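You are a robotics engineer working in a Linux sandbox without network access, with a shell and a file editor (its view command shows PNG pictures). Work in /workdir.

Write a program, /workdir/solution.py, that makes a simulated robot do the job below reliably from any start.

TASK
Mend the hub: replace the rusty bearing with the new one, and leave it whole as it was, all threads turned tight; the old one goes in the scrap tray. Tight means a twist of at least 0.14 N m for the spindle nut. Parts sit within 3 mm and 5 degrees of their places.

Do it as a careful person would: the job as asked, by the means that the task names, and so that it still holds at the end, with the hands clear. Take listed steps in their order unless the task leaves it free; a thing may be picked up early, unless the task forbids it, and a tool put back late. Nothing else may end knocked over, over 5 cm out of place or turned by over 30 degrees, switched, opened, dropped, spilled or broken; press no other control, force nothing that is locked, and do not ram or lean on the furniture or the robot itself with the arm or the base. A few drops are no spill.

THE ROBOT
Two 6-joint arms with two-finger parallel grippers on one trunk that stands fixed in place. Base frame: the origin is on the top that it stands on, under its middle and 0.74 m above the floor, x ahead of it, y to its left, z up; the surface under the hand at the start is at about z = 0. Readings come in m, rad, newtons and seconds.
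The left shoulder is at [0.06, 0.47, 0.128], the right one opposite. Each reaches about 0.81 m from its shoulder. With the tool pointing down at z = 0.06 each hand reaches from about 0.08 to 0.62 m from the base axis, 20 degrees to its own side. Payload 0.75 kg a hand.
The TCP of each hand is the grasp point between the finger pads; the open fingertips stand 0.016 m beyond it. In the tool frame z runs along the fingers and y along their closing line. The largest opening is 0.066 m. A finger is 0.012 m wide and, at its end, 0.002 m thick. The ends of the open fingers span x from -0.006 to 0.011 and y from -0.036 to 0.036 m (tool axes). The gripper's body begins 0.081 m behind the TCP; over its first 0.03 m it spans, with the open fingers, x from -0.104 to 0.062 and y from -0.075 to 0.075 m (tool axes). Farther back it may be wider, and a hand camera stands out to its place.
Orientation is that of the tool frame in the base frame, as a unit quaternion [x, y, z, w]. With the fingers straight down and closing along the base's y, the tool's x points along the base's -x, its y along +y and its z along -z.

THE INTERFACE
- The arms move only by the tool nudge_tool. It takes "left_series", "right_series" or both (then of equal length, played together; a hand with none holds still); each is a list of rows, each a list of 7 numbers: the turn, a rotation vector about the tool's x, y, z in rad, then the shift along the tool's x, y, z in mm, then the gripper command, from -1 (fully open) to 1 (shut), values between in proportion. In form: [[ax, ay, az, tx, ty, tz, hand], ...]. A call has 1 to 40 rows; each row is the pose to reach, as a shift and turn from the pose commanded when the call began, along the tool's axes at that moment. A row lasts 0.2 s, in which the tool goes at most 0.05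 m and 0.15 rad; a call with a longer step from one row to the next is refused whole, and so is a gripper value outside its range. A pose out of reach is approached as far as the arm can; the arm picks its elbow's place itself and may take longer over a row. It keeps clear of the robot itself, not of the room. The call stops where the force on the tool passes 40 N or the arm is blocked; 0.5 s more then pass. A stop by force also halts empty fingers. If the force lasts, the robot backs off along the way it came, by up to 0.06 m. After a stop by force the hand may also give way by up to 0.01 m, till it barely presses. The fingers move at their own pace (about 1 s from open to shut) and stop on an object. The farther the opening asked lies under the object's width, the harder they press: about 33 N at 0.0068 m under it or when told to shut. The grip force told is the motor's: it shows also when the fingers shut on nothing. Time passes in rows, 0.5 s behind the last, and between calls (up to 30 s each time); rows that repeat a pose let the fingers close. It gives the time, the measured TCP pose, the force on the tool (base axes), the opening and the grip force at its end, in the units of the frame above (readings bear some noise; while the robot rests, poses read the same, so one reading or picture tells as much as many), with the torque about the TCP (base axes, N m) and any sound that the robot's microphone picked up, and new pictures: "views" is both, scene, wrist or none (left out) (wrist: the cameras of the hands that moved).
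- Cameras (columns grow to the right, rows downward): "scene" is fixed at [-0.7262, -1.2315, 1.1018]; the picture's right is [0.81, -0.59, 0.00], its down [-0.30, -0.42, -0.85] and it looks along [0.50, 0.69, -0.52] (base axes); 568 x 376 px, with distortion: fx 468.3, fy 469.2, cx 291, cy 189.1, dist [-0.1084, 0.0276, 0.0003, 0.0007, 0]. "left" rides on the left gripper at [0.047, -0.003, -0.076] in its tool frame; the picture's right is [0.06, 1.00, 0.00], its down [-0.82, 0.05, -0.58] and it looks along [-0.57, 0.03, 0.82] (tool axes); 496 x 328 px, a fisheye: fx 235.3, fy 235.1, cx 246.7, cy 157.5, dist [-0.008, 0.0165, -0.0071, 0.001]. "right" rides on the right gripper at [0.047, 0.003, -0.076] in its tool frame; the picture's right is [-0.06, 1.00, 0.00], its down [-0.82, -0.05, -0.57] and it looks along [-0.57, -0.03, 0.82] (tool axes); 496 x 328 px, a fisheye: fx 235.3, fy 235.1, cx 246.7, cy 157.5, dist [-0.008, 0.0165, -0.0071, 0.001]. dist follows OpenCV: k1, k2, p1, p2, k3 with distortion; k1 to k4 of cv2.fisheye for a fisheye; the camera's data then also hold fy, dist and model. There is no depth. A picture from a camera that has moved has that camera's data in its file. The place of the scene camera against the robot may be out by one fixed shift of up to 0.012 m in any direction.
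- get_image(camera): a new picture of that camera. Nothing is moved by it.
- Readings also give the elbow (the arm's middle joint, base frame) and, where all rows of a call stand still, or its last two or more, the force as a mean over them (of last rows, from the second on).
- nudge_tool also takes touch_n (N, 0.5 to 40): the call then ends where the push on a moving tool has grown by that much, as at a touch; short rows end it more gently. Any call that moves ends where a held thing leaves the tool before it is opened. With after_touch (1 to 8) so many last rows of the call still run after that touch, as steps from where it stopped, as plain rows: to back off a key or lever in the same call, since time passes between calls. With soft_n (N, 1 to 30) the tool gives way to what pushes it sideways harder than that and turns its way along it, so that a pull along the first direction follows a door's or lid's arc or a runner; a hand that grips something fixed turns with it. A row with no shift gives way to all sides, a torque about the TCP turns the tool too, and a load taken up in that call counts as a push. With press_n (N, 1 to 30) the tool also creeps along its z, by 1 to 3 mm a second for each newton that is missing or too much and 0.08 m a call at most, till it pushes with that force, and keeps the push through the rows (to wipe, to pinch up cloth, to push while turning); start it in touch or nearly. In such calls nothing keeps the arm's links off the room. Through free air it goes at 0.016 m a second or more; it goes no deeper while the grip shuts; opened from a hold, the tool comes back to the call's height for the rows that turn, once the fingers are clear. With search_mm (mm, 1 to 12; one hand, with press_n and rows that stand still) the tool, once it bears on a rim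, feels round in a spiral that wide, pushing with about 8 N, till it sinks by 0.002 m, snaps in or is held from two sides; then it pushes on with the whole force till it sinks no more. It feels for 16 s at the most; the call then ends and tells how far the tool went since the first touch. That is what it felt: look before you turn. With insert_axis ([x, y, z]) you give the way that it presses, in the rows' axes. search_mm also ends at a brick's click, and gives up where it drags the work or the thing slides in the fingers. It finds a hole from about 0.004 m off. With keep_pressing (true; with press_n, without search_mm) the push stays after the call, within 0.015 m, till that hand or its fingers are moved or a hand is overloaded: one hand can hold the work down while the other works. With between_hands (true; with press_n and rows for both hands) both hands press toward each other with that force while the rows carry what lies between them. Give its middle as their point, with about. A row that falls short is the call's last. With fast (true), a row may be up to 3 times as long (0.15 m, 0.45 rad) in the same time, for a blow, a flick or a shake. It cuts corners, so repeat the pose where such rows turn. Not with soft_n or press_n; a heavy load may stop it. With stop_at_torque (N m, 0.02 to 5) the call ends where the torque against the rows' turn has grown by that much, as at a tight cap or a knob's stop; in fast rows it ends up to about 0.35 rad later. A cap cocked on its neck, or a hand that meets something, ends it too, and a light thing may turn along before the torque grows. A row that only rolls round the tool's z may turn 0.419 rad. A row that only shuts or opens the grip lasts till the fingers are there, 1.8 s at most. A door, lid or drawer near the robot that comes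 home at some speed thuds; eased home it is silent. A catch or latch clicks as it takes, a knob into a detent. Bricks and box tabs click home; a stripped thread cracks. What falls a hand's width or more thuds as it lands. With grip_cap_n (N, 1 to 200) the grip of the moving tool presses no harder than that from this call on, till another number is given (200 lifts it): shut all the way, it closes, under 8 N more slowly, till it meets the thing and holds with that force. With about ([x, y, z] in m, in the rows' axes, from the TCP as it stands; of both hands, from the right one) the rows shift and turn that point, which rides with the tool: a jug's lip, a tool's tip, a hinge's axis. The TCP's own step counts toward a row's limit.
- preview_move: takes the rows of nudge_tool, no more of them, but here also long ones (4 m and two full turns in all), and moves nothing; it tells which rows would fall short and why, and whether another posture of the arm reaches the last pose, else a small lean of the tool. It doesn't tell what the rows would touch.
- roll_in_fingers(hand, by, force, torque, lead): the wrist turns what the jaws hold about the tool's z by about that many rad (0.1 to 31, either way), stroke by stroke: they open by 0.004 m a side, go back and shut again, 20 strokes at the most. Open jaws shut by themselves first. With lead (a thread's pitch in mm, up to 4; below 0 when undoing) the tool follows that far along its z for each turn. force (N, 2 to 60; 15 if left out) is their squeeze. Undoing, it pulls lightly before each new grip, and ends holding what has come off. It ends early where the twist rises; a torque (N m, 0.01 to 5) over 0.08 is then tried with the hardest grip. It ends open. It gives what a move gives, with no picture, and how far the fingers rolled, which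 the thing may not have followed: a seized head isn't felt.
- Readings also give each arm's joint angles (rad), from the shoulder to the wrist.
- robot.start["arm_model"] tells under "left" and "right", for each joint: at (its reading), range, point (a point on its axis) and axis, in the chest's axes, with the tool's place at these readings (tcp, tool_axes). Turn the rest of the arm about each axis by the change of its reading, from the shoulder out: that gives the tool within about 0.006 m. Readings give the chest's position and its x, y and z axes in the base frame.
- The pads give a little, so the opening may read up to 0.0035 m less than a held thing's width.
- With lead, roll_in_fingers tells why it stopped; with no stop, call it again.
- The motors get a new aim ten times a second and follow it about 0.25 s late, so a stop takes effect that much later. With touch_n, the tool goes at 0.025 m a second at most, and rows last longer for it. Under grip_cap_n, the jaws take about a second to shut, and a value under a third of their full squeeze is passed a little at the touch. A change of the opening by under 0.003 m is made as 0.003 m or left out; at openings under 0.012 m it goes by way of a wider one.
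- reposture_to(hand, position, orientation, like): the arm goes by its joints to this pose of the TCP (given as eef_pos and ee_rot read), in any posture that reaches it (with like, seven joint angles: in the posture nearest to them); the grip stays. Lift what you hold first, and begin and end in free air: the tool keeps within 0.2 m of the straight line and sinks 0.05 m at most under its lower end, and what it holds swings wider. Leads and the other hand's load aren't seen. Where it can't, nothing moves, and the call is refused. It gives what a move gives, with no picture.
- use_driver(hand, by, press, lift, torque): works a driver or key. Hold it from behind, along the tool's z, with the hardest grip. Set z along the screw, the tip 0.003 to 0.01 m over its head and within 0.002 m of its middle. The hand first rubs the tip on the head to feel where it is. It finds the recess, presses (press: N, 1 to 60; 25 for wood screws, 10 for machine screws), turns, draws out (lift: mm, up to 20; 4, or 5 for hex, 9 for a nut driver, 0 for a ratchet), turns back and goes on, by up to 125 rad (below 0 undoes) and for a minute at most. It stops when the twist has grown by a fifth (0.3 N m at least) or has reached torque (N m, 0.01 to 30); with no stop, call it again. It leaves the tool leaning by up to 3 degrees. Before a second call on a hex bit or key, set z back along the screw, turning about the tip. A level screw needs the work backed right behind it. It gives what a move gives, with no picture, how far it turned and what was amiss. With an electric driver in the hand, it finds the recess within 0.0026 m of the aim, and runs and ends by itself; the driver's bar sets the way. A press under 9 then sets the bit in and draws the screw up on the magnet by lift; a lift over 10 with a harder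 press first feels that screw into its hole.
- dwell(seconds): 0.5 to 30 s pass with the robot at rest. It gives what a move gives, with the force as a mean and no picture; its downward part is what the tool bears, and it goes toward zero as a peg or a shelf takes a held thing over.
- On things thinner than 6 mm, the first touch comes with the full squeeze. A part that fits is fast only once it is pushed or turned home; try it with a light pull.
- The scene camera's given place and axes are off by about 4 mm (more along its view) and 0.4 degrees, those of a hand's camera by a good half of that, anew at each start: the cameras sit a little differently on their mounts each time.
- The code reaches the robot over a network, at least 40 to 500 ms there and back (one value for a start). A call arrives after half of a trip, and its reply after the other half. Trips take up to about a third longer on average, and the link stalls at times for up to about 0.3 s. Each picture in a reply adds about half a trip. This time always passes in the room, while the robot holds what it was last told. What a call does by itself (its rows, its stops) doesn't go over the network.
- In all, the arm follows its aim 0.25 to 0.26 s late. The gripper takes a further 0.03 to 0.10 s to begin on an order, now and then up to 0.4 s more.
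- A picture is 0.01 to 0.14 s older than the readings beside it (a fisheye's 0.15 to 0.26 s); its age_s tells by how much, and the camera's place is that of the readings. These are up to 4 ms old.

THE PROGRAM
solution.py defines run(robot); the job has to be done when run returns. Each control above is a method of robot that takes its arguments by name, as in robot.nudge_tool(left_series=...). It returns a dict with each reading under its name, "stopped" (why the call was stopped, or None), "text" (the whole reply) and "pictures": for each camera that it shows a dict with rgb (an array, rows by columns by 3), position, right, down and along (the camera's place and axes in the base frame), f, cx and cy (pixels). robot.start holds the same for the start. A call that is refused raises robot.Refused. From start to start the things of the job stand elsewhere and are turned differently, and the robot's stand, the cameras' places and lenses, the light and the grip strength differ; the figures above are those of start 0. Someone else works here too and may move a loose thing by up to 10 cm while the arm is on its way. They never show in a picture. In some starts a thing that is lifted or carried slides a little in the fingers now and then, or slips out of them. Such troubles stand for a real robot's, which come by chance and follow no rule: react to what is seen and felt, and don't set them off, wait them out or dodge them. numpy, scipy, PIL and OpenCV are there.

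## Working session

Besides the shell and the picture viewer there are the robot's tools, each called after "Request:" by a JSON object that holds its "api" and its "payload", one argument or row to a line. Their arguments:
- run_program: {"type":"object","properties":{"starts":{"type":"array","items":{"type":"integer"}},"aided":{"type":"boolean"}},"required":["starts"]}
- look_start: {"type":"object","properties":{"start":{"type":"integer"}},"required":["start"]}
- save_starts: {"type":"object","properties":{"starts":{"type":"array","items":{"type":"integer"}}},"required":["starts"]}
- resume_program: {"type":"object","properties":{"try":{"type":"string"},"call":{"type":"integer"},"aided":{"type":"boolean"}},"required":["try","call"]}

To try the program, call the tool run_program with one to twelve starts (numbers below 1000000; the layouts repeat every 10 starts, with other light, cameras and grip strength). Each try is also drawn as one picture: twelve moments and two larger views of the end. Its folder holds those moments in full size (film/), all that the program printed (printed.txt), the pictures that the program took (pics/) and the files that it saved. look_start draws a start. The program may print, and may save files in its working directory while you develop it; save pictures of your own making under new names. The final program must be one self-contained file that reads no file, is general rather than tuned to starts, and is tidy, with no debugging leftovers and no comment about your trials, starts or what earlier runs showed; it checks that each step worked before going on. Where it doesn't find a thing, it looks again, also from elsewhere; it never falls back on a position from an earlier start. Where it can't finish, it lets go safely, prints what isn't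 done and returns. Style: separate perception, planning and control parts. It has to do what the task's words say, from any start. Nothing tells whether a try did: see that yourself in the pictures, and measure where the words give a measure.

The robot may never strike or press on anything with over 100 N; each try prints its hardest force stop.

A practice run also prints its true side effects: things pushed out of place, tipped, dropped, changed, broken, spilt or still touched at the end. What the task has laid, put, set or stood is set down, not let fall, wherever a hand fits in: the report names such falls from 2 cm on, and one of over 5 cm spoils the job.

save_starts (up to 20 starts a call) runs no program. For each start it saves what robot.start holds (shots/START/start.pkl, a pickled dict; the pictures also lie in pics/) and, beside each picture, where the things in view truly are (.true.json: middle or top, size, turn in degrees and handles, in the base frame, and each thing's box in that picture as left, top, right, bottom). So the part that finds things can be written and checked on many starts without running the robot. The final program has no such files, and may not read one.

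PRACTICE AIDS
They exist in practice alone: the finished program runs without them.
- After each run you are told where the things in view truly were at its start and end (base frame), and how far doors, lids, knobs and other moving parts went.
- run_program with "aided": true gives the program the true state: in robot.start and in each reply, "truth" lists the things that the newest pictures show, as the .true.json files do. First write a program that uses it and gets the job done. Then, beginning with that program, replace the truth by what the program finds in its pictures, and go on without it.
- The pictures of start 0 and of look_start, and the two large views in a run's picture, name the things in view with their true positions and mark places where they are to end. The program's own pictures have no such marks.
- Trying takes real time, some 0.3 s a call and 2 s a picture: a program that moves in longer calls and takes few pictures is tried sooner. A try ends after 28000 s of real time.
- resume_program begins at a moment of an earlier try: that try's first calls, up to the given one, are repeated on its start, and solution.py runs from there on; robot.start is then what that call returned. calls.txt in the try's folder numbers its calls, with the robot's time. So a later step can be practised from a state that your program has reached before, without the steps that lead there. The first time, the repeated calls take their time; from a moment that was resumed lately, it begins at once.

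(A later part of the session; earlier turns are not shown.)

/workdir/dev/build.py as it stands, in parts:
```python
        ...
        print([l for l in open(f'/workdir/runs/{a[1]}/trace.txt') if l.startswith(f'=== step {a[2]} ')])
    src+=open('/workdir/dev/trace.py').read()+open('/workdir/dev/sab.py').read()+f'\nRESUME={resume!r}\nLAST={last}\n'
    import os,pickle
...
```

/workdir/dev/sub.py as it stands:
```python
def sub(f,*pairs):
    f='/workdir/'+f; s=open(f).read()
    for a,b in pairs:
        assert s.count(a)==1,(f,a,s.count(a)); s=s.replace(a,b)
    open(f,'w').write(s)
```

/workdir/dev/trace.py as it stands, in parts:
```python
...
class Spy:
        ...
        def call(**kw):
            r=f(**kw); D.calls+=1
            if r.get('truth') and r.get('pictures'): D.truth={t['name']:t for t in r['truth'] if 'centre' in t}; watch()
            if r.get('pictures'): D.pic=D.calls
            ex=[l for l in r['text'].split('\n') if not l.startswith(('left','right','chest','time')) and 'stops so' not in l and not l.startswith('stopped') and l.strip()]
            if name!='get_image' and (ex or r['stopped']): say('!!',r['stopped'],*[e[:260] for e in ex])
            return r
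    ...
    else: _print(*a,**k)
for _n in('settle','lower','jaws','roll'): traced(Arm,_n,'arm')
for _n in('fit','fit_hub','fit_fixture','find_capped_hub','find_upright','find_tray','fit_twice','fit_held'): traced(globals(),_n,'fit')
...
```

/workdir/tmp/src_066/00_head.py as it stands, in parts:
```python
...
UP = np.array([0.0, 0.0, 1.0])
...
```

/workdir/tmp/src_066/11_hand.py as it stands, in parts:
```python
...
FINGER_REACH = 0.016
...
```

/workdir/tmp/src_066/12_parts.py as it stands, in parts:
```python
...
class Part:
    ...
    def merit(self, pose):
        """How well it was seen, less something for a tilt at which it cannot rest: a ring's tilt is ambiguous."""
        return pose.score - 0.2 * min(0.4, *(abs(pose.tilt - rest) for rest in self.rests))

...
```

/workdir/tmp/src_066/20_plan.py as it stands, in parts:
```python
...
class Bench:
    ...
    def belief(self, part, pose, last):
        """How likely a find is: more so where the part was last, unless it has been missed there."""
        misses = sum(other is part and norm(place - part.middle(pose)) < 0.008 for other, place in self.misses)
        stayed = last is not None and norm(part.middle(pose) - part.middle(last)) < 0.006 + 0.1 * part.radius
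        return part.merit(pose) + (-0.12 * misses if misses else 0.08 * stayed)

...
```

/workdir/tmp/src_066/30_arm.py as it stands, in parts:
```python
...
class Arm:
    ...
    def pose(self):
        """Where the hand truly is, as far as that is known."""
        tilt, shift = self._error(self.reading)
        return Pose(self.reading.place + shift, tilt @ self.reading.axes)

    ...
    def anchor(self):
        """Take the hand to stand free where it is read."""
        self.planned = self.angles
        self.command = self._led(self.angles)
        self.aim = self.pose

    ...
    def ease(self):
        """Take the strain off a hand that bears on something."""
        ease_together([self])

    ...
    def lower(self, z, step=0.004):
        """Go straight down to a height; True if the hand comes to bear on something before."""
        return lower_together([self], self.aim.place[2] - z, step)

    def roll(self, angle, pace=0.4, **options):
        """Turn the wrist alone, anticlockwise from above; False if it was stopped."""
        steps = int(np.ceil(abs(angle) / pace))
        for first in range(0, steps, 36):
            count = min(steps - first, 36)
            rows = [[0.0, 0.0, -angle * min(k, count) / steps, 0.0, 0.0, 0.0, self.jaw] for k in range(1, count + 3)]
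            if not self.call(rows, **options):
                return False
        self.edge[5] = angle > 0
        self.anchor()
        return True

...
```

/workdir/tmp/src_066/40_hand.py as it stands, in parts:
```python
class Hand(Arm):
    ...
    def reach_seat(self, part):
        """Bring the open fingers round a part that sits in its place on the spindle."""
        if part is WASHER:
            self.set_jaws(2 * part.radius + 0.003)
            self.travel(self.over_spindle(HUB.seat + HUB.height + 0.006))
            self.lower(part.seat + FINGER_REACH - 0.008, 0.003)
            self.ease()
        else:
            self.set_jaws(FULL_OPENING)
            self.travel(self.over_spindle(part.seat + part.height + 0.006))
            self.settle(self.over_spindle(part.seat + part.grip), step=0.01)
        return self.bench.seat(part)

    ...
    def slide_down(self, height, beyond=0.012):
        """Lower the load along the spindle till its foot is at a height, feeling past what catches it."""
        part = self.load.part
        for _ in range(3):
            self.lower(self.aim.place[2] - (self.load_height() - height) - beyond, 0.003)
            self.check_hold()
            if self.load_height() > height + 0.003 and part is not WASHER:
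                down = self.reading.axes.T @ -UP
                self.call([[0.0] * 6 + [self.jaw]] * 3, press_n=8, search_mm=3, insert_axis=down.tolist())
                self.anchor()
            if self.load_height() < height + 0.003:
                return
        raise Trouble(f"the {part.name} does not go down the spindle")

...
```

```bash
cd /workdir && awk '/=== step 6 /,/=== step 7 /' runs/067_start1/trace.txt | cut -c1-190 | head -70; echo; awk '/=== step 6 /,/=== step 7 /' runs/067_start4/trace.txt | cut -c1-190 | head -24
```

```text
=== step 6 after call 237 take off the washer
 237  > stow washer
 237   > take washer
 237    > reach_seat washer
 245     . settle n5  r [137.3 -49.9 134.2] off[1.  0.4 0.2] F[-1.  3.  5.] Tz0.00 w0.0355
 246       .. r [137.9 -49.9 131.6] off[1.6 0.4 0.6] F[1. 2. 5.] Tz0.00 w0.0355
 247       .. r [137.9 -50.4 129.2] off[ 1.6 -0.1  1.2] F[ 0.  4. 12.] Tz-0.02 w0.0355
 247     . lower n2 True r [137.9 -50.4 129.2] off[ 1.6 -0.1  1.2] F[ 0.  4. 12.] Tz-0.02 w0.0355
 248    < reach_seat P([136.  -52.9 106. ] tilt 0.0 yaw 0 s0.00)
 249    . jaws n1  r [136.1 -50.  129.1] off[-1.8  0.4 -0.1] F[ 0.  6. -1.] Tz-0.04 w0.0174
 249 Mishap: the fingers do not find the washer.
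 249  > recover washer
 252   . jaws n1  r [137.9 -50.1 128.9] off[ 1.8 -0.1 -0.2] F[ 1. 10.  3.] Tz-0.01 w0.0233
 253   > locate washer
 253    > examine washer (P([136.  -52.9 106. ] tilt 0.0 yaw 0 s0.00) P([135.7 -52.9 109. ] til 0.01 0.005
 257     . settle n1  r [144.4 -73.8 191.2] off[ 0.9 -0.1  0.3] F[ 2. 13.  2.] Tz0.03 w0.0659
 258     W spindle nut [0.195, -0.298, 0.008] tilt 0 yaw -42.0 was [0.141, -0.052, 0.149] 90.0
 258     ~ fit pic 258 P([134.4 -53.8  -0.6] tilt 0.5 yaw 0 s0.45) 
 262     . settle n1  r [127.7 -31.1 192.3] off[-1.   1.1  1.4] F[ 1. 15.  3.] Tz0.04 w0.0659
 263     ~ fit pic 263 P([135.1 -53.3  -0.3] tilt 0.6 yaw 1 s0.46) 
 263     ~ fit_twice pic 263 P([135.4 -53.7 105.7] tilt 0.1 yaw -0 s0.44) uter bearing d[-4.6 -3.7 15.7] t0 y-98.0 | indle washer d[-4.6 -3.7 -0.8] t0 y-97.0
 263    < examine P([135.4 -53.7 105.7] tilt 0.1 yaw -0 s0.44)
 263    > see_seat right washer
 267     . settle n1  r [136.7 -50.1 158.7] off[ 0.2  0.4 -1.3] F[-0. -1.  2.] Tz0.01 w0.0659
 268     ~ fit pic 268 P([135.1 -52.3  -0.2] tilt 0.2 yaw 1 s0.50) 
 268     ~ fit pic 268 P([136.  -52.8 106. ] tilt 0.1 yaw 0 s0.54) uter bearing d[-4.  -2.8 16. ] t0 y-98.0 | indle washer d[-4.  -2.8 -0.5] t0 y-97.0
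 268    < see_seat P([136.  -52.8 106. ] tilt 0.1 yaw 0 s0.54)
 268    > survey
 278    < survey (   )
 278    ~ find_upright pic 278 P([199.8  96.7   0. ] tilt 0.0 yaw -0 s0.32) 
 278    > find_changes (   ) washer arr
 278    < find_changes ([25.0, -185.0, 0.0] [170.0, -20.0, 0.0])
 278    > examine washer (P([  25. -185.    0.] tilt 0.0 yaw 0 s0.00) P([  23.5 -185.    15.2]  0.02 0.012
 282     . settle n1  r [  44.5 -199.1   72.4] off[ 2.1 -0.5  0.9] F[-1.  2.  6.] Tz-0.03 w0.0659
 287     . settle n1  r [   5.7 -169.7   75.8] off[-2.   1.8  4.3] F[-1.  1.  6.] Tz0.00 w0.0659
 288     ~ fit_twice pic 288 P([   2.5 -202.4   15.4] tilt 90.0 yaw 110 s0.03) 
 288    < examine P([   2.5 -202.4   15.4] tilt 90.0 yaw 110 s0.03)
 288    > examine washer (P([170. -20.   0.] tilt 0.0 yaw 0 s0.00) P([168.5 -20.   15.2] tilt 9 0.02 0.012
 292     . settle n1  r [186.  -33.9 139.4] off[0.1 1.3 2.9] F[-0.  2.  4.] Tz-0.01 w0.0659
 293     ~ fit pic 293 P([135.3 -54.7   0.4] tilt 0.4 yaw 1 s0.37) 
 297     . settle n1  r [154.2  -5.  134.8] off[ 0.1 -0.2 -1.7] F[-0.  4.  4.] Tz-0.01 w0.0659
 298     ~ fit pic 298 P([135.4 -53.    0.3] tilt 0.5 yaw 1 s0.35) 
 298     ~ fit_twice pic 298 P([155.4 -27.6  15.1] tilt 89.8 yaw 34 s0.15) 
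 298    < examine P([155.4 -27.6  15.1] tilt 89.8 yaw 34 s0.15)
 298    > examine washer (P([199.8  96.7   0. ] tilt 0.0 yaw 0 s0.00) P([198.3  96.7  15.2] til 0.02 0.012
 304     . settle n1  l [189.6 115.5  71. ] off[ 2.6  0.9 -0.5] F[-0. -2.  6.] Tz0.01 w0.0659
 309     . settle n1  l [213.6  78.7  73.6] off[ 1.  -0.1  2.1] F[ 0. -2.  5.] Tz0.05 w0.0659
 310     ~ fit_twice pic 310 P([216.4 114.6  14.9] tilt 87.2 yaw 177 s0.16) 
 310    < examine P([216.4 114.6  14.9] tilt 87.2 yaw 177 s0.16)
 310    > examine washer (P([211.2 229.4   0. ] tilt 0.0 yaw 0 s0.00) P([209.7 229.4  15.2] til 0.02 0.012
 314     . settle n1  l [189.2 235.5  72.4] off[-0.6  1.2  0.9] F[ 1. -1.  4.] Tz0.00 w0.0659
 319     . settle n1  l [233.1 226.4  72.8] off[0.4 1.9 1.3] F[ 2. -0.  5.] Tz-0.03 w0.0659
 320     ~ fit_twice pic 320 P([216.8 230.6  15.3] tilt 89.7 yaw -160 s0.14) 
 320    < examine P([216.8 230.6  15.3] tilt 89.7 yaw -160 s0.14)
 320    > examine washer (P([182.  -50.8  72. ] tilt 0.0 yaw 0 s0.00) P([180.5 -50.8  87.3] til 0.02 0.012
 326     . settle n1  r [182.3 -28.7 145.1] off[-0.2  0.1  1.6] F[1. 2. 4.] Tz-0.05 w0.0659
 327     ~ fit pic 327 P([135.2 -53.4   0.4] tilt 0.2 yaw 1 s0.45) 
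 331     . settle n1  r [182.2 -73.5 142.6] off[ 0.6 -0.7 -0.9] F[1. 2. 5.] Tz0.01 w0.0659
 332     ~ fit pic 332 P([132.3 -53.7  -0.1] tilt 0.6 yaw -0 s0.43) 
 332     ~ fit_twice pic 332 P([187.2 -32.2  87.2] tilt 89.9 yaw -94 s0.28) 
 332    < examine P([187.2 -32.2  87.2] tilt 89.9 yaw -94 s0.28)
 332    > examine washer (P([133.9  -7.   72. ] tilt 0.0 yaw 0 s0.00) P([132.4  -7.   87.3] til 0.02 0.012
 336     . settle n1  r [146.4 -22.9 143.8] off[-0.4  1.9  0.3] F[0. 3. 5.] Tz0.00 w0.0659
 337     ~ fit pic 337 P([135.2 -53.3   0.3] tilt 0.3 yaw 1 s0.44) 
 341     . settle n1  r [121.2  10.8 143.5] off[ 0.2 -0.   0. ] F[2. 2. 5.] Tz-0.02 w0.0659
 342     ~ fit_twice pic 342 P([141.7 -25.7  87.2] tilt 89.7 yaw -62 s0.28) 
 342    < examine P([141.7 -25.7  87.2] tilt 89.7 yaw -62 s0.28)
 342    > examine washer (P([ 90.1 -55.1  72. ] tilt 0.0 yaw 0 s0.00) P([ 88.6 -55.1  87.3] til 0.02 0.012
 346     . settle n1  r [ 97.3 -77.6 138.9] off[ 0.4  0.1 -2.3] F[1. 3. 4.] Tz0.14 w0.0659
 347     ~ fit pic 347 P([134.6 -53.5  -1.1] tilt 0.3 yaw 1 s0.44) 

=== step 6 after call 166 take off the washer
 166  > stow washer
 166   > take washer
 166    > reach_seat washer
 172     . settle n3  l [140.   49.9 133.6] off[ 0.  -0.6 -0.5] F[ 1. -5.  5.] Tz0.03 w0.0357
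 173       .. l [140.2  49.4 131.5] off[ 0.2 -1.1  0.4] F[ 0. -3.  6.] Tz0.04 w0.0357
 174       .. l [139.9  49.7 129.6] off[-0.1 -0.8  1.5] F[ 0. -6. 13.] Tz-0.02 w0.0357
 174     . lower n2 True l [139.9  49.7 129.6] off[-0.1 -0.8  1.5] F[ 0. -6. 13.] Tz-0.02 w0.0357
 175    < reach_seat P([139.7  52.8 106. ] tilt 0.0 yaw 0 s0.00)
 176    . jaws n1  l [140.5  49.8 129.9] off[0.6 0.1 0.3] F[-0. -3.  0.] Tz0.02 w0.0174
 176 Mishap: the fingers do not find the washer.
 176  > recover washer
 178   . jaws n1  l [141.4  49.9 129.7] off[ 0.9  0.1 -0.2] F[ 0. -1. -0.] Tz-0.01 w0.0234
 180   > locate washer
 180    > examine washer (P([139.7  52.8 106. ] tilt 0.0 yaw 0 s0.00) P([139.4  52.8 109. ] til 0.01 0.005
 184     . settle n1  l [131.9  32.4 190.5] off[-0.5  0.3 -0.4] F[  4. -17.   4.] Tz0.04 w0.0660
 185     W spindle nut [0.201, 0.188, 0.008] tilt 0 yaw -62.0 was [0.139, 0.052, 0.151] 88.0
 185     ~ fit pic 185 P([141.9  52.7   0.2] tilt 0.2 yaw 1 s0.48) 
 189     . settle n1  l [147.4  72.  188.9] off[ 0.5 -1.6 -2. ] F[-2. 14. -6.] Tz0.01 w0.0660
 190     ~ fit pic 190 P([139.6  52.1  -0. ] tilt 0.2 yaw 0 s0.47) 
 190     ~ fit_twice pic 190 P([140.5  53.1 105.7] tilt 0.1 yaw -0 s0.38) uter bearing d[ 0.5  3.1 15.7] t0 y-113.0 | indle washer d[ 0.5  3.1 -0.8] t0 y-112.0
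 190    < examine P([140.5  53.1 105.7] tilt 0.1 yaw -0 s0.38)
 190    > see_seat left washer
 194     . settle n1  l [140.   49.6 159.8] off[-0.1 -0.8 -0.2] F[-3. 14. -4.] Tz0.05 w0.0660
```

```bash
cd /workdir && for d in runs/058_* runs/060_* runs/063_* runs/067_*; do echo -n "$d: "; awk '/=== step 6 /,/=== step 7 /' $d/trace.txt | grep -E "^ *[0-9]+ +\. (settle|jaws|lower)" | head -3 | sed -E 's/ +/ /g' | awk '{printf "%s | ", $0}' | cut -c1-260; echo; done
```

```text
runs/058_start23:  163 . settle n2 l [160.5 50.6 134.3] off[-0.2 -0.4 0.1] F[ 1. -3. 5.] Tz0.04 w0.0357 |  168 . lower n5 True l [160.6 50.2 123.3] off[-0.1 -0.8 4.1] F[ 2. -4. 16.] Tz-0.02 w0.0354 |  170 . jaws n1 l [160.5 51.2 124.1] off[-0.1 1. 0.8] F[-1. 6. 0.] Tz-0.03 w0.0

runs/058_start24:  179 . settle n4 l [139.9 49.6 133.4] off[-0.4 -0.4 -0.3] F[ 1. -4. 5.] Tz0.02 w0.0358 |  183 . lower n4 True l [140.5 49.2 122.5] off[ 0.2 -0.8 0.8] F[ 2. -5. 13.] Tz0.00 w0.0355 |  185 . jaws n1 l [140.5 49.1 122.7] off[ 0. -0.1 0.2] F[ 2. -5. 1.] Tz-0.01 w0

runs/058_start25:  190 . settle n2 l [143. 46.7 134.5] off[ 0.5 -0.7 0.5] F[ 1. -2. 6.] Tz0.03 w0.0356 |  195 . lower n5 True l [142.8 46.5 122.9] off[ 0.3 -0.9 3.9] F[ 1. -7. 16.] Tz0.05 w0.0352 |  197 . jaws n1 l [142.9 46.6 122.9] off[0.1 0.1 0. ] F[ 1. -2. 1.] Tz0.01 w0.031

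runs/058_start26:  199 . settle n5 l [139.7 47.5 133.5] off[ 0.6 1.5 -0.3] F[-0. -2. 4.] Tz0.00 w0.0359 |  204 . lower n5 True l [139.2 45.5 123.3] off[ 0.1 -0.5 4.5] F[ 1. -8. 19.] Tz0.01 w0.0355 |  206 . jaws n1 l [139.5 45.6 123.5] off[0.3 0.1 0.2] F[2. 1. 0.] Tz-0.01 w0.031

runs/058_start27:  158 . settle n2 l [139.5 47.6 134.5] off[-0. -0.1 -0. ] F[ 0. -2. 6.] Tz0.04 w0.0356 |  163 . lower n5 True l [139.5 47. 123.3] off[-0. -0.7 3.8] F[ 0. -6. 18.] Tz0.04 w0.0351 |  165 . jaws n1 l [139.1 46.8 123.4] off[-0.4 -0.2 0.1] F[-1. 3. -1.] Tz-0.01 w0.0

runs/058_start28:  217 . settle n5 l [134.9 43.3 133.4] off[ 1.1 1.8 -0.6] F[-1. -0. 4.] Tz0.02 w0.0357 |  222 . lower n5 True l [133.7 41.7 122.9] off[-0.1 0.2 3.9] F[ 0. -5. 17.] Tz0.03 w0.0357 |  224 . jaws n1 l [133.4 42.3 123.3] off[-0.3 0.6 0.4] F[-1. 6. 0.] Tz-0.02 w0.03

runs/058_start29:  171 . settle n1 l [138.9 43. 134.8] off[ 0.4 -0.3 0.8] F[ 0. -3. 6.] Tz0.00 w0.0358 |  176 . lower n5 True l [138.7 43. 123.8] off[ 0.2 -0.3 4.8] F[-0. -4. 15.] Tz0.09 w0.0353 |  178 . jaws n1 l [138.5 43.5 124. ] off[-0.2 0.5 0.2] F[-1. -0. 0.] Tz0.02 w0.031

runs/058_start30:  162 . settle n1 l [140.8 49.4 135.3] off[ 0.1 -0.2 1.3] F[ 0. -1. 6.] Tz0.00 w0.0357 |  167 . lower n5 True l [141.2 49.5 123.1] off[ 0.5 -0.1 4.1] F[ 1. -7. 17.] Tz0.02 w0.0352 |  169 . jaws n1 l [141.2 49.6 123.3] off[0. 0.1 0.2] F[ 0. -1. 0.] Tz0.04 w0.031

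runs/058_start31:  187 . settle n2 r [136.4 -49.9 134.6] off[-0.4 0.5 0.1] F[0. 2. 5.] Tz0.01 w0.0355 |  192 . lower n5 True r [136.6 -49.9 122.9] off[-0.2 0.5 3.4] F[ 1. 7. 16.] Tz-0.01 w0.0355 |  194 . jaws n1 r [135.9 -50. 123.1] off[-0.7 -0.1 0.2] F[ 0. 2. -0.] Tz0.01 w0.03

runs/058_start32:  169 . settle n2 l [156.5 44.4 134.8] off[-0.4 -0. 0.7] F[ 0. -2. 5.] Tz-0.03 w0.0357 |  174 . lower n5 True l [157.4 45.5 124.3] off[0.5 1.1 5.2] F[1. 0. 9.] Tz0.03 w0.0355 |  176 . jaws n1 l [156.6 46.6 124.3] off[-0.8 1.1 0. ] F[-1. 5. 0.] Tz-0.03 w0.0318 |

runs/060_start33: 
runs/060_start34: 
runs/060_start35: 
runs/060_start36: 
runs/060_start37: 
runs/060_start38: 
runs/060_start39: 
runs/060_start40: 
runs/060_start41: 
runs/060_start42: 
runs/063_start29:  163 . settle n3 l [137.8 43.1 133.4] off[-0.2 -0.3 -0.7] F[-1. -3. 6.] Tz0.03 w0.0358 |  168 . lower n5 True l [138.8 43. 123.3] off[ 0.8 -0.4 4.2] F[ 1. -6. 18.] Tz0.01 w0.0353 |  170 . jaws n1 l [138.5 43. 123.4] off[-0.3 0. 0.1] F[ 0. -1. 1.] Tz0.04 w0.031

runs/063_start39:  164 . settle n2 l [138.5 43.1 134.3] off[ 0. 0.2 -0.1] F[ 1. -2. 6.] Tz-0.01 w0.0359 |  168 . lower n4 True l [138.9 42.6 123.8] off[ 0.4 -0.3 1.4] F[ 0. -6. 15.] Tz0.03 w0.0351 |  170 . jaws n1 l [138.8 42.6 123.8] off[-0.1 0. 0. ] F[ 0. -9. 5.] Tz-0.02 w0.0

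runs/063_start43:  163 . settle n2 l [160.9 51. 134.9] off[-0.1 0.4 0.5] F[ 0. -2. 6.] Tz0.05 w0.0356 |  168 . lower n5 True l [160.9 51. 123. ] off[-0.1 0.4 3.6] F[ 0. -1. 12.] Tz-0.01 w0.0356 |  170 . jaws n1 l [160.7 51. 123.1] off[-0.2 0. 0.1] F[ 2. -5. 0.] Tz-0.05 w0.0317 

runs/063_start44:  168 . settle n5 l [139.9 51.3 133.6] off[-0.1 1.3 -0.5] F[ 0. -3. 6.] Tz0.01 w0.0357 |  173 . lower n5 True l [141. 49.3 123.2] off[ 1. -0.7 4.1] F[ 2. -9. 16.] Tz0.01 w0.0357 |  175 . jaws n1 l [141. 49.3 123.4] off[0. 0. 0.2] F[-1. -0. 0.] Tz0.04 w0.0316 | 

runs/063_start45:  199 . settle n2 l [142. 47.2 134.8] off[-0.4 0.7 0.6] F[ 0. -2. 4.] Tz0.00 w0.0358 |  204 . lower n5 True l [141.9 46.5 123.4] off[-0.5 0. 4.2] F[ 0. -6. 17.] Tz0.07 w0.0352 |  206 . jaws n1 l [141.9 46.7 123.6] off[0. 0.2 0.2] F[ 0. -5. 2.] Tz0.02 w0.0304 | 

runs/063_start46:  199 . settle n4 l [139.4 46. 132.5] off[ 0.4 -0.1 -1.7] F[ 1. -4. 6.] Tz0.04 w0.0357 |  204 . lower n5 True l [139.5 45.1 123.3] off[ 0.5 -1. 4.1] F[ 1. -9. 17.] Tz0.05 w0.0350 |  206 . jaws n1 l [139.7 45. 123.3] off[ 0.2 -0.1 0. ] F[ 2. -8. 4.] Tz-0.06 w0.0

runs/063_start47:  163 . settle n1 l [140.8 48.1 134.8] off[ 0.5 -0.1 0.8] F[-0. -4. 5.] Tz-0.03 w0.0358 |  168 . lower n5 True l [141. 47. 123.2] off[ 0.7 -1.2 4.2] F[ 1. -6. 17.] Tz0.05 w0.0353 |  170 . jaws n1 l [140.9 47. 123.4] off[-0.1 0. 0.2] F[ 0. -0. 0.] Tz0.01 w0.0314

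runs/063_start48:  187 . settle n2 l [133.6 42. 133.5] off[-0.5 0.3 -1.2] F[ 1. -2. 6.] Tz-0.02 w0.0356 |  192 . lower n5 True l [134. 40.8 122.7] off[-0.1 -0.9 3. ] F[ 2. -9. 18.] Tz-0.03 w0.0356 |  194 . jaws n1 l [133.6 40.6 122.9] off[-0.4 -0.2 0.2] F[ 2. -9. 5.] Tz-0.01 w0

runs/063_start51:  192 . settle n4 r [137. -50.9 134.1] off[ 0.5 -0.5 -0.2] F[1. 1. 6.] Tz0.03 w0.0357 |  197 . lower n5 True r [136.6 -50.1 122.5] off[0.1 0.3 3.2] F[-0. 5. 17.] Tz-0.03 w0.0354 |  199 . jaws n1 r [136.1 -50. 122.7] off[-0.5 0.1 0.2] F[-0. -1. 1.] Tz0.01 w0.031

runs/063_start52:  168 . settle n1 l [156. 43.2 133.4] off[ 0.1 -0.6 -0.6] F[ 1. -3. 4.] Tz-0.02 w0.0357 |  173 . lower n5 True l [157.1 41.9 124. ] off[ 1.2 -1.9 5. ] F[ 1. -3. 14.] Tz-0.03 w0.0353 |  175 . jaws n1 l [156.7 41. 126.5] off[-0.4 -0.9 2.5] F[ 1. -2. 1.] Tz-0.04 w

runs/067_start0:  166 . settle n4 l [140.6 49.1 133.6] off[ 0.1 -0. -0.3] F[-0. -1. 5.] Tz-0.03 w0.0356 |  170 . lower n4 True l [141.2 49.4 124.4] off[0.7 0.3 2.5] F[-0. -3. 12.] Tz0.03 w0.0356 |  172 . jaws n1 l [141. 49.4 124.4] off[-0.2 0. 0. ] F[-1. 2. 0.] Tz0.04 w0.0304 

runs/067_start1:  245 . settle n5 r [137.3 -49.9 134.2] off[1. 0.4 0.2] F[-1. 3. 5.] Tz0.00 w0.0355 |  247 . lower n2 True r [137.9 -50.4 129.2] off[ 1.6 -0.1 1.2] F[ 0. 4. 12.] Tz-0.02 w0.0355 |  249 . jaws n1 r [136.1 -50. 129.1] off[-1.8 0.4 -0.1] F[ 0. 6. -1.] Tz-0.04 w0.0

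runs/067_start2:  181 . settle n1 l [156.7 43.8 134.9] off[0.5 0.4 0.9] F[ 0. -2. 5.] Tz0.01 w0.0358 |  186 . lower n5 True l [156.2 42.9 122.8] off[-0. -0.5 3.8] F[ 0. -2. 13.] Tz0.03 w0.0354 |  188 . jaws n1 l [156.2 42.4 123.2] off[ 0. -0.5 0.4] F[ 1. -4. -0.] Tz-0.01 w0.03

runs/067_start4:  172 . settle n3 l [140. 49.9 133.6] off[ 0. -0.6 -0.5] F[ 1. -5. 5.] Tz0.03 w0.0357 |  174 . lower n2 True l [139.9 49.7 129.6] off[-0.1 -0.8 1.5] F[ 0. -6. 13.] Tz-0.02 w0.0357 |  176 . jaws n1 l [140.5 49.8 129.9] off[0.6 0.1 0.3] F[-0. -3. 0.] Tz0.02 w0.01
awk: fatal: cannot open file `runs/060_start33/trace.txt' for reading: No such file or directory
awk: fatal: cannot open file `runs/060_start34/trace.txt' for reading: No such file or directory
awk: fatal: cannot open file `runs/060_start35/trace.txt' for reading: No such file or directory
awk: fatal: cannot open file `runs/060_start36/trace.txt' for reading: No such file or directory
awk: fatal: cannot open file `runs/060_start37/trace.txt' for reading: No such file or directory
awk: fatal: cannot open file `runs/060_start38/trace.txt' for reading: No such file or directory
awk: fatal: cannot open file `runs/060_start39/trace.txt' for reading: No such file or directory
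awk: fatal: cannot open file `runs/060_start40/trace.txt' for reading: No such file or directory
awk: fatal: cannot open file `runs/060_start41/trace.txt' for reading: No such file or directory
awk: fatal: cannot open file `runs/060_start42/trace.txt' for reading: No such file or directory
```

```bash
cd /workdir && cat dev/sub.py; awk '/=== step 6 /,/=== step 7 /' runs/063_start52/trace.txt | cut -c1-170 | grep -v "~ fit \|examine\|survey" | head -60; grep " W " runs/067_start1/trace.txt | head -20;  grep " W " runs/067_start4/trace.txt | head
```

```text
def sub(f,*pairs):
    f='/workdir/'+f; s=open(f).read()
    for a,b in pairs:
        assert s.count(a)==1,(f,a,s.count(a)); s=s.replace(a,b)
    open(f,'w').write(s)
=== step 6 after call 164 take off the washer
 164  > stow washer
 164   > take washer
 164    > reach_seat washer
 168     . settle n1  l [156.   43.2 133.4] off[ 0.1 -0.6 -0.6] F[ 1. -3.  4.] Tz-0.02 w0.0357
 169       .. l [156.1  43.2 130.8] off[ 0.2 -0.6 -0.2] F[ 0. -1.  5.] Tz-0.04 w0.0357
 170       .. l [156.1  43.4 128.1] off[ 0.2 -0.4  0.1] F[ 1. -3.  5.] Tz0.01 w0.0357
 171       .. l [156.9  43.  126.8] off[ 1.  -0.8  1.8] F[-0. -1.  4.] Tz0.02 w0.0355
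 172       .. l [157.   42.5 124.9] off[ 1.1 -1.3  2.9] F[ 2. -1.  9.] Tz-0.03 w0.0353
 173       .. l [157.1  41.9 124. ] off[ 1.2 -1.9  5. ] F[ 1. -3. 14.] Tz-0.03 w0.0353
 173     . lower n5 True l [157.1  41.9 124. ] off[ 1.2 -1.9  5. ] F[ 1. -3. 14.] Tz-0.03 w0.0353
 174    < reach_seat P([155.4  46.2 106. ] tilt 0.0 yaw 0 s0.00)
 175    . jaws n1  l [156.7  41.  126.5] off[-0.4 -0.9  2.5] F[ 1. -2.  1.] Tz-0.04 w0.0175
 175 Mishap: the fingers do not find the washer.
 175  > recover washer
 177   . jaws n1  l [156.9  40.3 127.6] off[ 0.2 -0.7  1.1] F[ 0.  8. -4.] Tz-0.02 w0.0234
 179   > locate washer
 183     . settle n1  l [143.9  27.6 191.2] off[ 0.3 -0.   0.2] F[-3. 14. -6.] Tz-0.01 w0.0657
 184     W spindle nut [0.284, 0.114, 0.008] tilt 0 yaw 156.0 was [0.16, 0.05, 0.144] -90.0
 188     . settle n1  l [167.3  64.2 189.1] off[ 0.2 -0.6 -1.9] F[-4. 10. -5.] Tz0.02 w0.0657
 189     ~ fit_twice pic 189 P([156.   44.4 105.5] tilt 0.2 yaw -0 s0.45) uter bearing d[-4.  -5.6 15.5] t0 y83.0 | indle washer d[-4.  -5.6 -1. ] t0 y78.0
 189    > see_seat left washer
 193     . settle n1  l [155.1  43.2 160.2] off[-0.8 -0.6  0.2] F[-2. 11. -3.] Tz-0.07 w0.0657
 194    < see_seat P([155.4  46.2 105.7] tilt 0.2 yaw -0 s0.54)
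 204    ~ find_upright pic 204 P([  82.7 -184.2    0. ] tilt 0.0 yaw -0 s0.32) 
 204    > find_changes (   ) washer arr
 204    < find_changes ([285.0, 80.0, 0.0] [100.0, -5.0, 0.0] [110.0, 40.0, 0.0])
 208     . settle n1  l [305.6  68.4  45.2] off[ 1.6 -0.6  1.2] F[ 0. -3.  5.] Tz0.04 w0.0657
 213     . settle n1  l [266.8  92.3  43.8] off[ 0.9  1.3 -0.2] F[ 1. -3.  4.] Tz0.05 w0.0657
 214     ~ fit_twice pic 214 P([277.9  98.   -0.9] tilt 0.2 yaw -0 s-0.02) spindle nut d[ -6.1 -16.   -0.9] t0 y156.0
 220     . settle n1  r [  88.4 -163.6   45.6] off[-1.6 -0.2  1.6] F[-0.  1.  6.] Tz0.04 w0.0659
 225     . settle n1  r [  78.7 -204.7   47.2] off[3.4 0.2 3.2] F[-1.  1.  5.] Tz0.03 w0.0659
 226     ~ fit_twice pic 226 P([  78.7 -178.1   -1. ] tilt 0.1 yaw 0 s-0.77) 
 233     . settle n1  l [137.2  91.2 118.4] off[ 1.  -1.1  2.4] F[ 1. -2.  5.] Tz-0.04 w0.0657
 238     . settle n1  l [180.8  92.6 117.1] off[0.6 0.6 1.1] F[ 2. -2.  5.] Tz-0.03 w0.0657
 239     ~ fit_twice pic 239 P([138.9  92.6  75. ] tilt 0.3 yaw 0 s0.05) 
 243     . settle n1  l [112.5  25.4 118.1] off[ 0.5 -1.8  2.1] F[ 1. -2.  5.] Tz0.00 w0.0657
 248     . settle n1  l [105.6  71.7 115.3] off[-1.3  0.8 -0.7] F[ 1. -2.  4.] Tz-0.01 w0.0657
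 249     ~ fit_twice pic 249 P([119.3  70.4  72.8] tilt 0.0 yaw 0 s0.11) 
 253     . settle n1  l [130.2  -4.4 117.5] off[-0.7 -0.5  1.5] F[ 1. -2.  4.] Tz-0.01 w0.0657
 258     . settle n1  l [176.3   2.8 116.5] off[ 2.2 -1.8  0.5] F[ 1. -3.  4.] Tz0.00 w0.0657
 259     ~ fit_twice pic 259 P([163.9  -2.1  70. ] tilt 0.2 yaw -0 s0.13) 
 263     . settle n1  l [187.1  27.8 116. ] off[ 0.5  0.9 -0. ] F[ 1. -2.  6.] Tz-0.05 w0.0657
 268     . settle n1  l [216.3  60.7 116. ] off[ 0.4  0.9 -0. ] F[-0. -3.  5.] Tz0.00 w0.0657
 269     ~ fit_twice pic 269 P([208.7  62.7  71.6] tilt 0.1 yaw 0 s0.12) 
 269  > stow washer
 269   > take washer
 269    > reach_seat washer
 277     . settle n5  l [155.3  43.4 134.3] off[-0.8 -0.4  0.3] F[-0. -2.  5.] Tz0.01 w0.0357
 278       .. l [155.4  43.5 130.7] off[-0.7 -0.3 -0.3] F[ 1. -3.  5.] Tz0.01 w0.0357
 279       .. l [156.   43.4 128.1] off[-0.1 -0.4  0.1] F[ 1. -3.  6.] Tz0.03 w0.0357
 280       .. l [156.5  44.  125.1] off[0.4 0.2 0.1] F[ 2. -3.  7.] Tz0.02 w0.0357
 281       .. l [157.1  43.2 124.2] off[ 1.  -0.6  2.2] F[ 2. -6. 12.] Tz0.02 w0.0353
 281     . lower n4 True l [157.1  43.2 124.2] off[ 1.  -0.6  2.2] F[ 2. -6. 12.] Tz0.02 w0.0353
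 282    < reach_seat P([155.4  46.2 106. ] tilt 0.0 yaw 0 s0.00)
 283    . jaws n1  l [155.9  43.3 123.9] off[-1.2  0.1 -0.3] F[0. 1. 0.] Tz-0.01 w0.0310
 283    > draw_up
 284       .. l [155.7  44.1 127.7] off[-0.2  0.8 -0.2] F[ 0. -2. -7.] Tz-0.02 w0.0310
 285       .. l [155.9  44.  131.4] off[ 0.   0.7 -0.5] F[ 1. -0. -7.] Tz0.02 w0.0310
 286       .. l [155.6  44.  135.4] off[-0.3  0.7 -0.5] F[ 0.  0. -7.] Tz-0.03 w0.0310
  41      W new bearing [0.027, -0.175, 0.028] tilt 0 yaw -72.0 was [0.027, -0.176, 0.008] -72.0
  46     W new bearing [0.023, -0.186, 0.008] tilt 0 yaw -48.0 was [0.027, -0.175, 0.028] -72.0
  80      W new bearing [0.023, -0.187, 0.028] tilt 0 yaw -48.0 was [0.023, -0.186, 0.008] -48.0
  99    W new bearing [0.236, -0.207, 0.008] tilt 0 yaw 136.0 was [0.023, -0.187, 0.028] -48.0
 117      W four-stud hub [0.14, -0.052, 0.076] tilt 0 yaw -90.0 was [0.14, -0.05, 0.076] -90.0
 117      W red grease cap [0.14, -0.05, 0.152] tilt 0 yaw -90.0 was [0.14, -0.05, 0.125] -90.0
 134     W red grease cap [-0.013, -0.238, 0.018] tilt 0 yaw -136.0 was [0.14, -0.05, 0.152] -90.0
 224      W four-stud hub [0.139, -0.05, 0.076] tilt 0 yaw -99.0 was [0.14, -0.052, 0.076] -90.0
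 224      W spindle nut [0.141, -0.052, 0.149] tilt 1 yaw 90.0 was [0.14, -0.05, 0.118] -90.0
 258     W spindle nut [0.195, -0.298, 0.008] tilt 0 yaw -42.0 was [0.141, -0.052, 0.149] 90.0
  49      W red grease cap [0.14, 0.05, 0.153] tilt 1 yaw -90.0 was [0.14, 0.05, 0.125] -90.0
  67     W red grease cap [-0.032, 0.156, 0.018] tilt 0 yaw -12.0 was [0.14, 0.05, 0.153] -90.0
 154      W four-stud hub [0.141, 0.05, 0.076] tilt 0 yaw -114.0 was [0.14, 0.05, 0.076] -90.0
 154      W spindle nut [0.139, 0.052, 0.151] tilt 1 yaw 88.0 was [0.14, 0.05, 0.118] -90.0
 185     W spindle nut [0.201, 0.188, 0.008] tilt 0 yaw -62.0 was [0.139, 0.052, 0.151] 88.0
 236     W four-stud hub [0.141, 0.051, 0.076] tilt 0 yaw -109.0 was [0.141, 0.05, 0.076] -114.0
 241     W four-stud hub [0.141, 0.051, 0.076] tilt 0 yaw -106.0 was [0.141, 0.051, 0.076] -109.0
 361     W four-stud hub [0.142, 0.05, 0.076] tilt 0 yaw -97.0 was [0.141, 0.051, 0.076] -106.0
 366     W four-stud hub [0.141, 0.051, 0.076] tilt 0 yaw -93.0 was [0.142, 0.05, 0.076] -97.0
```

```bash
cd /workdir && python3 - <<'E'
import sys; sys.path.insert(0,'dev')
from sub import sub
sub('src/40_hand.py',
('''            self.lower(part.seat + FINGER_REACH - 0.008, 0.003)
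            self.ease()
        else:''','''            self.lower(part.seat + FINGER_REACH - 0.008, 0.003)
            if self.pose.place[2] - FINGER_REACH > part.seat + part.height + 0.001:
                self.feel_down()
            self.ease()
        else:'''),
('''                down = self.reading.axes.T @ -UP
                self.call([[0.0] * 6 + [self.jaw]] * 3, press_n=8, search_mm=3, insert_axis=down.tolist())
                self.anchor()
''','''                self.feel_down()
'''))
sub('src/30_arm.py',
('''    def roll(self, angle, pace=0.4, **options):''','''    def feel_down(self):
        """Press lightly and circle, till the hand sinks past the rim that has caught it."""
        down = self.reading.axes.T @ -UP
        self.call([[0.0] * 6 + [self.jaw]] * 3, press_n=8, search_mm=3, insert_axis=down.tolist())
        self.anchor()

    def roll(self, angle, pace=0.4, **options):'''))
sub('src/20_plan.py',
('''        return part.merit(pose) + (-0.12 * misses if misses else 0.08 * stayed)''','''        return part.merit(pose) + 0.08 * stayed - 0.1 * misses'''))
sub('dev/trace.py',("for _n in('settle','lower','jaws','roll')","for _n in('settle','lower','jaws','roll','feel_down')"))
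E
cat dev/sab.py; python3 dev/build.py resume 067_start1 6 6
```

```text
# ===== deliberate drops, to practise the recoveries (development only) =====
def sab_key(robot): return '%.3f'%robot.start['left_eef_pos'][1]+'%.3f'%robot.start['right_eef_pos'][2]
def arm_sabotage(cfg,robot):
    """cfg: mean = rows between drops of small parts; hub = [(nth carry, row, side)]; first = rows to the first drop"""
    if not cfg: return
    globals()['TRIES']=cfg.get('tries',4)
    rng=np.random.default_rng(int(robot.start['pictures']['scene']['rgb'].sum())%100000+cfg.get('seed',0))
    st=dict(air=False,left=cfg.get('first',int(rng.integers(1,2*cfg.get('mean',10**6)))),calm=False,hubrows=None,n=0)
    def flag(owner,name,before=None,after=None):
        f=getattr(owner,name)
        def g(self,*a,**k):
            if before: before(self)
            r=f(self,*a,**k)
            if after: after(self)
            return r
        setattr(owner,name,g)
    flag(Hand,'draw_up',after=lambda h: st.update(air=h.load.part.name in cfg.get('parts',NAMES)))
    flag(Arm,'lower',before=lambda h: st.update(air=False))
    flag(Job,'recover',before=lambda j: st.update(calm=True))
    flag(Job,'attempt',after=lambda j: st.update(calm=False))
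    def hub_on(c):
        st['n']+=1; st['hubrows']=None
        for nth,row,side in cfg.get('hub',[]):
            if nth==st['n']: st['hubrows']=[row,side]
    flag(HubCarrier,'lift',after=hub_on)
    inner=send
    def drop(rows,arm,k,what):
        for a in rows: rows[a]=[list(r) for r in rows[a][:k+2]]
        for r in rows[arm][k:]: r[6]=float(np.clip(1-2*(arm.opening+0.02)/FULL_OPENING,-1,1))
        inner(rows)
        for a in rows: a.anchor()
        inner({arm:[[0.0]*6+[rows[arm][-1][6]]]*4}); inner({arm:[[0.0]*6+[1.0]]*2})
        t=[t for t in D.spy.get_image(camera='scene').get('truth',[]) if t['name']==NAMES[what] and 'centre' in t]
        both('   SAB',D.calls,what,arm.side,'hand',mm(arm.pose.place-D.job.bench.axis),'->',*[(mm(np.subtract(x['centre'],D.job.bench.axis)).round().tolist(),x['tilt']) for x in t])
        arm.stopped='SAB'
        return False
    def sent(rows,**o):
        n=len(next(iter(rows.values())))
        if st['hubrows'] and len(rows)==2 and len(D.job.carrier.holding())==2:
            k,side=st['hubrows']
            if k<n: st['hubrows']=None; return drop(dict(rows),D.job.hands[side],k,'hub')
            st['hubrows'][0]-=n
        for arm in rows:
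            if arm.load and st['air'] and not st['calm'] and not o and len(rows)==1 and arm.jaw>0:
                if st['left']<n:
                    k=st['left']; st['left']=int(rng.integers(1,2*cfg['mean'])); st['air']=False
                    return drop(dict(rows),arm,k,arm.load.part.name)
                st['left']-=n
        return inner(rows,**o)
    globals()['send']=sent
['=== step 6 after call 237 take off the washer\n']
built 2355 lines
undefined [] unused [] [] long []
```

Request:
{"api": "resume_program", "payload": {
  "try": "067_start1",
  "call": 237,
  "aided": true
}}

```text
start 1: the program ran to its end; ended at 474 s after 33 calls; force stops 0; side effects: none; picture: runs/068_start1/film.png
truly, at the start (base frame, m): new bearing middle [0.027, -0.176, 0.008], turned -72.0 degrees; four-stud hub middle [0.14, -0.05, 0.076], turned -90.0 degrees; red grease cap middle [0.14, -0.05, 0.125], turned -90.0 degrees; scrap tray top [0.164, 0.168, 0.004], turned -91.0 degrees; hub leaflet middle [0.416, 0.058, 0.133], turned -98.0 degrees; scrap tray middle [0.164, 0.168, 0.014], turned -91.0 degrees
truly, at the end (base frame, m): new bearing middle [0.236, -0.207, 0.008], turned 136.0 degrees; four-stud hub middle [0.139, -0.05, 0.076], turned -98.0 degrees; small outer bearing middle [0.14, -0.05, 0.098], turned -97.0 degrees; spindle washer middle [0.255, -0.326, 0.002], turned -12.0 degrees; spindle nut middle [0.195, -0.298, 0.008], turned -42.0 degrees; red grease cap middle [-0.013, -0.238, 0.018], turned -136.0 degrees; scrap tray top [0.164, 0.168, 0.004], turned -91.0 degrees; scrap tray middle [0.164, 0.168, 0.014], turned -91.0 degrees; hub leaflet middle [0.416, 0.058, 0.133], turned -98.0 degrees
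=== finished 270
```

```bash
cd /workdir && head -22 runs/068_start1/trace.txt | cut -c1-260; python3 dev/build.py resume 067_start4 6 6
```

```text
=== step 6 after call 237 take off the washer
 237  > stow washer
 237   > take washer
 237    > reach_seat washer
 245     . settle n5  r [136.4 -50.  134.8] off[-0.   0.2  0.8] F[0. 2. 5.] Tz-0.02 w0.0355
 246       .. r [136.3 -50.8 130.1] off[-0.1 -0.6 -0.9] F[-1. -4. -0.] Tz0.03 w0.0355
 247       .. r [136.5 -51.1 129. ] off[ 0.1 -0.9  1. ] F[-0.  6. 15.] Tz-0.09 w0.0355
 247     . lower n2 True r [136.5 -51.1 129. ] off[ 0.1 -0.9  1. ] F[-0.  6. 15.] Tz-0.09 w0.0355
 248     !! stopped in row 3 (right hand): it sank and bears again, or is held from two sides; the commanded pose is now the measured one the right tool went since the first touch: [-0.0007, 0.0026, -0.0051]
 248     . feel_down n1  r [135.7 -48.7 124.1] off[0. 0. 0.] F[-1. -6. -4.] Tz0.02 w0.0352
 249    < reach_seat P([136.  -52.9 106. ] tilt 0.0 yaw 0 s0.00)
 250    . jaws n1  r [135.9 -48.7 124.4] off[0.2 0.  0.3] F[-1. -4.  1.] Tz0.00 w0.0303
 250    > draw_up
 251       .. r [136.2 -49.  127.2] off[ 0.3 -0.3 -1.2] F[-2. -3. -6.] Tz-0.02 w0.0303
 252       .. r [136.1 -49.1 129.6] off[ 0.2 -0.4 -2.8] F[-1. -1. -7.] Tz0.01 w0.0303
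 253       .. r [136.1 -49.5 131.8] off[ 0.2 -0.8 -4.6] F[-0. -1. -7.] Tz-0.03 w0.0303
 254       .. r [136.1 -49.1 136.8] off[ 0.2 -0.4 -3.6] F[-0. -0. -8.] Tz-0.01 w0.0303
 255     > gauge
 256      ~ fit_held pic 256 P([134.5 -52.5 134. ] tilt 0.3 yaw 0 s0.34) indle washer d[-4.5 -2.5 -0.5] t0 y-104.0
 256   > park
 256    > set_down [250.0, -330.0, 0.0]
 261     . settle n2  r [ 246.9 -328.9   36.7] off[1.1 0.5 0.2] F[ 1. -0.  6.] Tz0.05 w0.0303
['=== step 6 after call 166 take off the washer\n']
built 2355 lines
undefined [] unused [] [] long []
```

Request:
{"api": "resume_program", "payload": {
  "try": "067_start4",
  "call": 166,
  "aided": true
}}

```text
start 4: the program ran to its end; ended at 361 s after 30 calls; force stops 0; side effects: none; picture: runs/069_start4/film.png
truly, at the start (base frame, m): new bearing middle [0.132, -0.12, 0.008], turned 32.0 degrees; four-stud hub middle [0.14, 0.05, 0.076], turned -90.0 degrees; red grease cap middle [0.14, 0.05, 0.125], turned -90.0 degrees; scrap tray top [0.085, 0.246, 0.004], turned -79.0 degrees; hub leaflet middle [0.388, 0.146, 0.133], turned -81.0 degrees; scrap tray middle [0.085, 0.246, 0.014], turned -79.0 degrees
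truly, at the end (base frame, m): new bearing middle [0.132, -0.12, 0.008], turned 32.0 degrees; four-stud hub middle [0.141, 0.05, 0.076], turned -114.0 degrees; small outer bearing middle [0.14, 0.05, 0.098], turned -113.0 degrees; spindle washer middle [0.193, 0.291, 0.002], turned 152.0 degrees; spindle nut middle [0.201, 0.188, 0.008], turned -62.0 degrees; red grease cap middle [-0.032, 0.156, 0.018], turned -12.0 degrees; scrap tray top [0.085, 0.246, 0.004], turned -79.0 degrees; scrap tray middle [0.085, 0.246, 0.014], turned -79.0 degrees; hub leaflet middle [0.388, 0.146, 0.133], turned -81.0 degrees
=== finished 196
```

```bash
cd /workdir; head -16 runs/069_start4/trace.txt | cut -c1-260; grep -n "feel_down" src/*.py
```

```text
=== step 6 after call 166 take off the washer
 166  > stow washer
 166   > take washer
 166    > reach_seat washer
 174     . settle n5  l [139.4  50.5 133.6] off[-0.9  0.  -0.3] F[ 1. -3.  6.] Tz0.03 w0.0357
 175       .. l [139.3  50.1 130.1] off[-1.  -0.4 -0.8] F[ 1. -3.  5.] Tz0.00 w0.0357
 176       .. l [139.2  50.3 129.7] off[-1.1 -0.2  1.8] F[ 1. -6. 15.] Tz-0.04 w0.0357
 176     . lower n2 True l [139.2  50.3 129.7] off[-1.1 -0.2  1.8] F[ 1. -6. 15.] Tz-0.04 w0.0357
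 177     !! stopped in row 3 (left hand): it sank and bears again, or is held from two sides; the commanded pose is now the measured one the left tool went since the first touch: [0.0031, -0.0013, -0.0056]
 177     . feel_down n1  l [142.2  49.  124.1] off[0. 0. 0.] F[-2.  6. -1.] Tz0.06 w0.0351
 178    < reach_seat P([139.7  52.8 106. ] tilt 0.0 yaw 0 s0.00)
 179    . jaws n1  l [141.7  48.6 124. ] off[-0.5 -0.4 -0.1] F[ 1. -6.  6.] Tz0.02 w0.0303
 179    > draw_up
 180       .. l [141.8  48.5 125.8] off[ 0.1 -0.1 -2.2] F[-1.  2. -8.] Tz0.01 w0.0303
 181       .. l [141.8  48.6 128. ] off[ 0.1  0.  -4. ] F[-2.  1. -8.] Tz-0.01 w0.0303
 182       .. l [141.8  48.8 132.4] off[ 0.1  0.2 -3.6] F[ 0.  3. -7.] Tz0.04 w0.0303
src/30_arm.py:202:    def feel_down(self):
src/40_hand.py:68:                self.feel_down()
src/40_hand.py:177:                self.feel_down()
```

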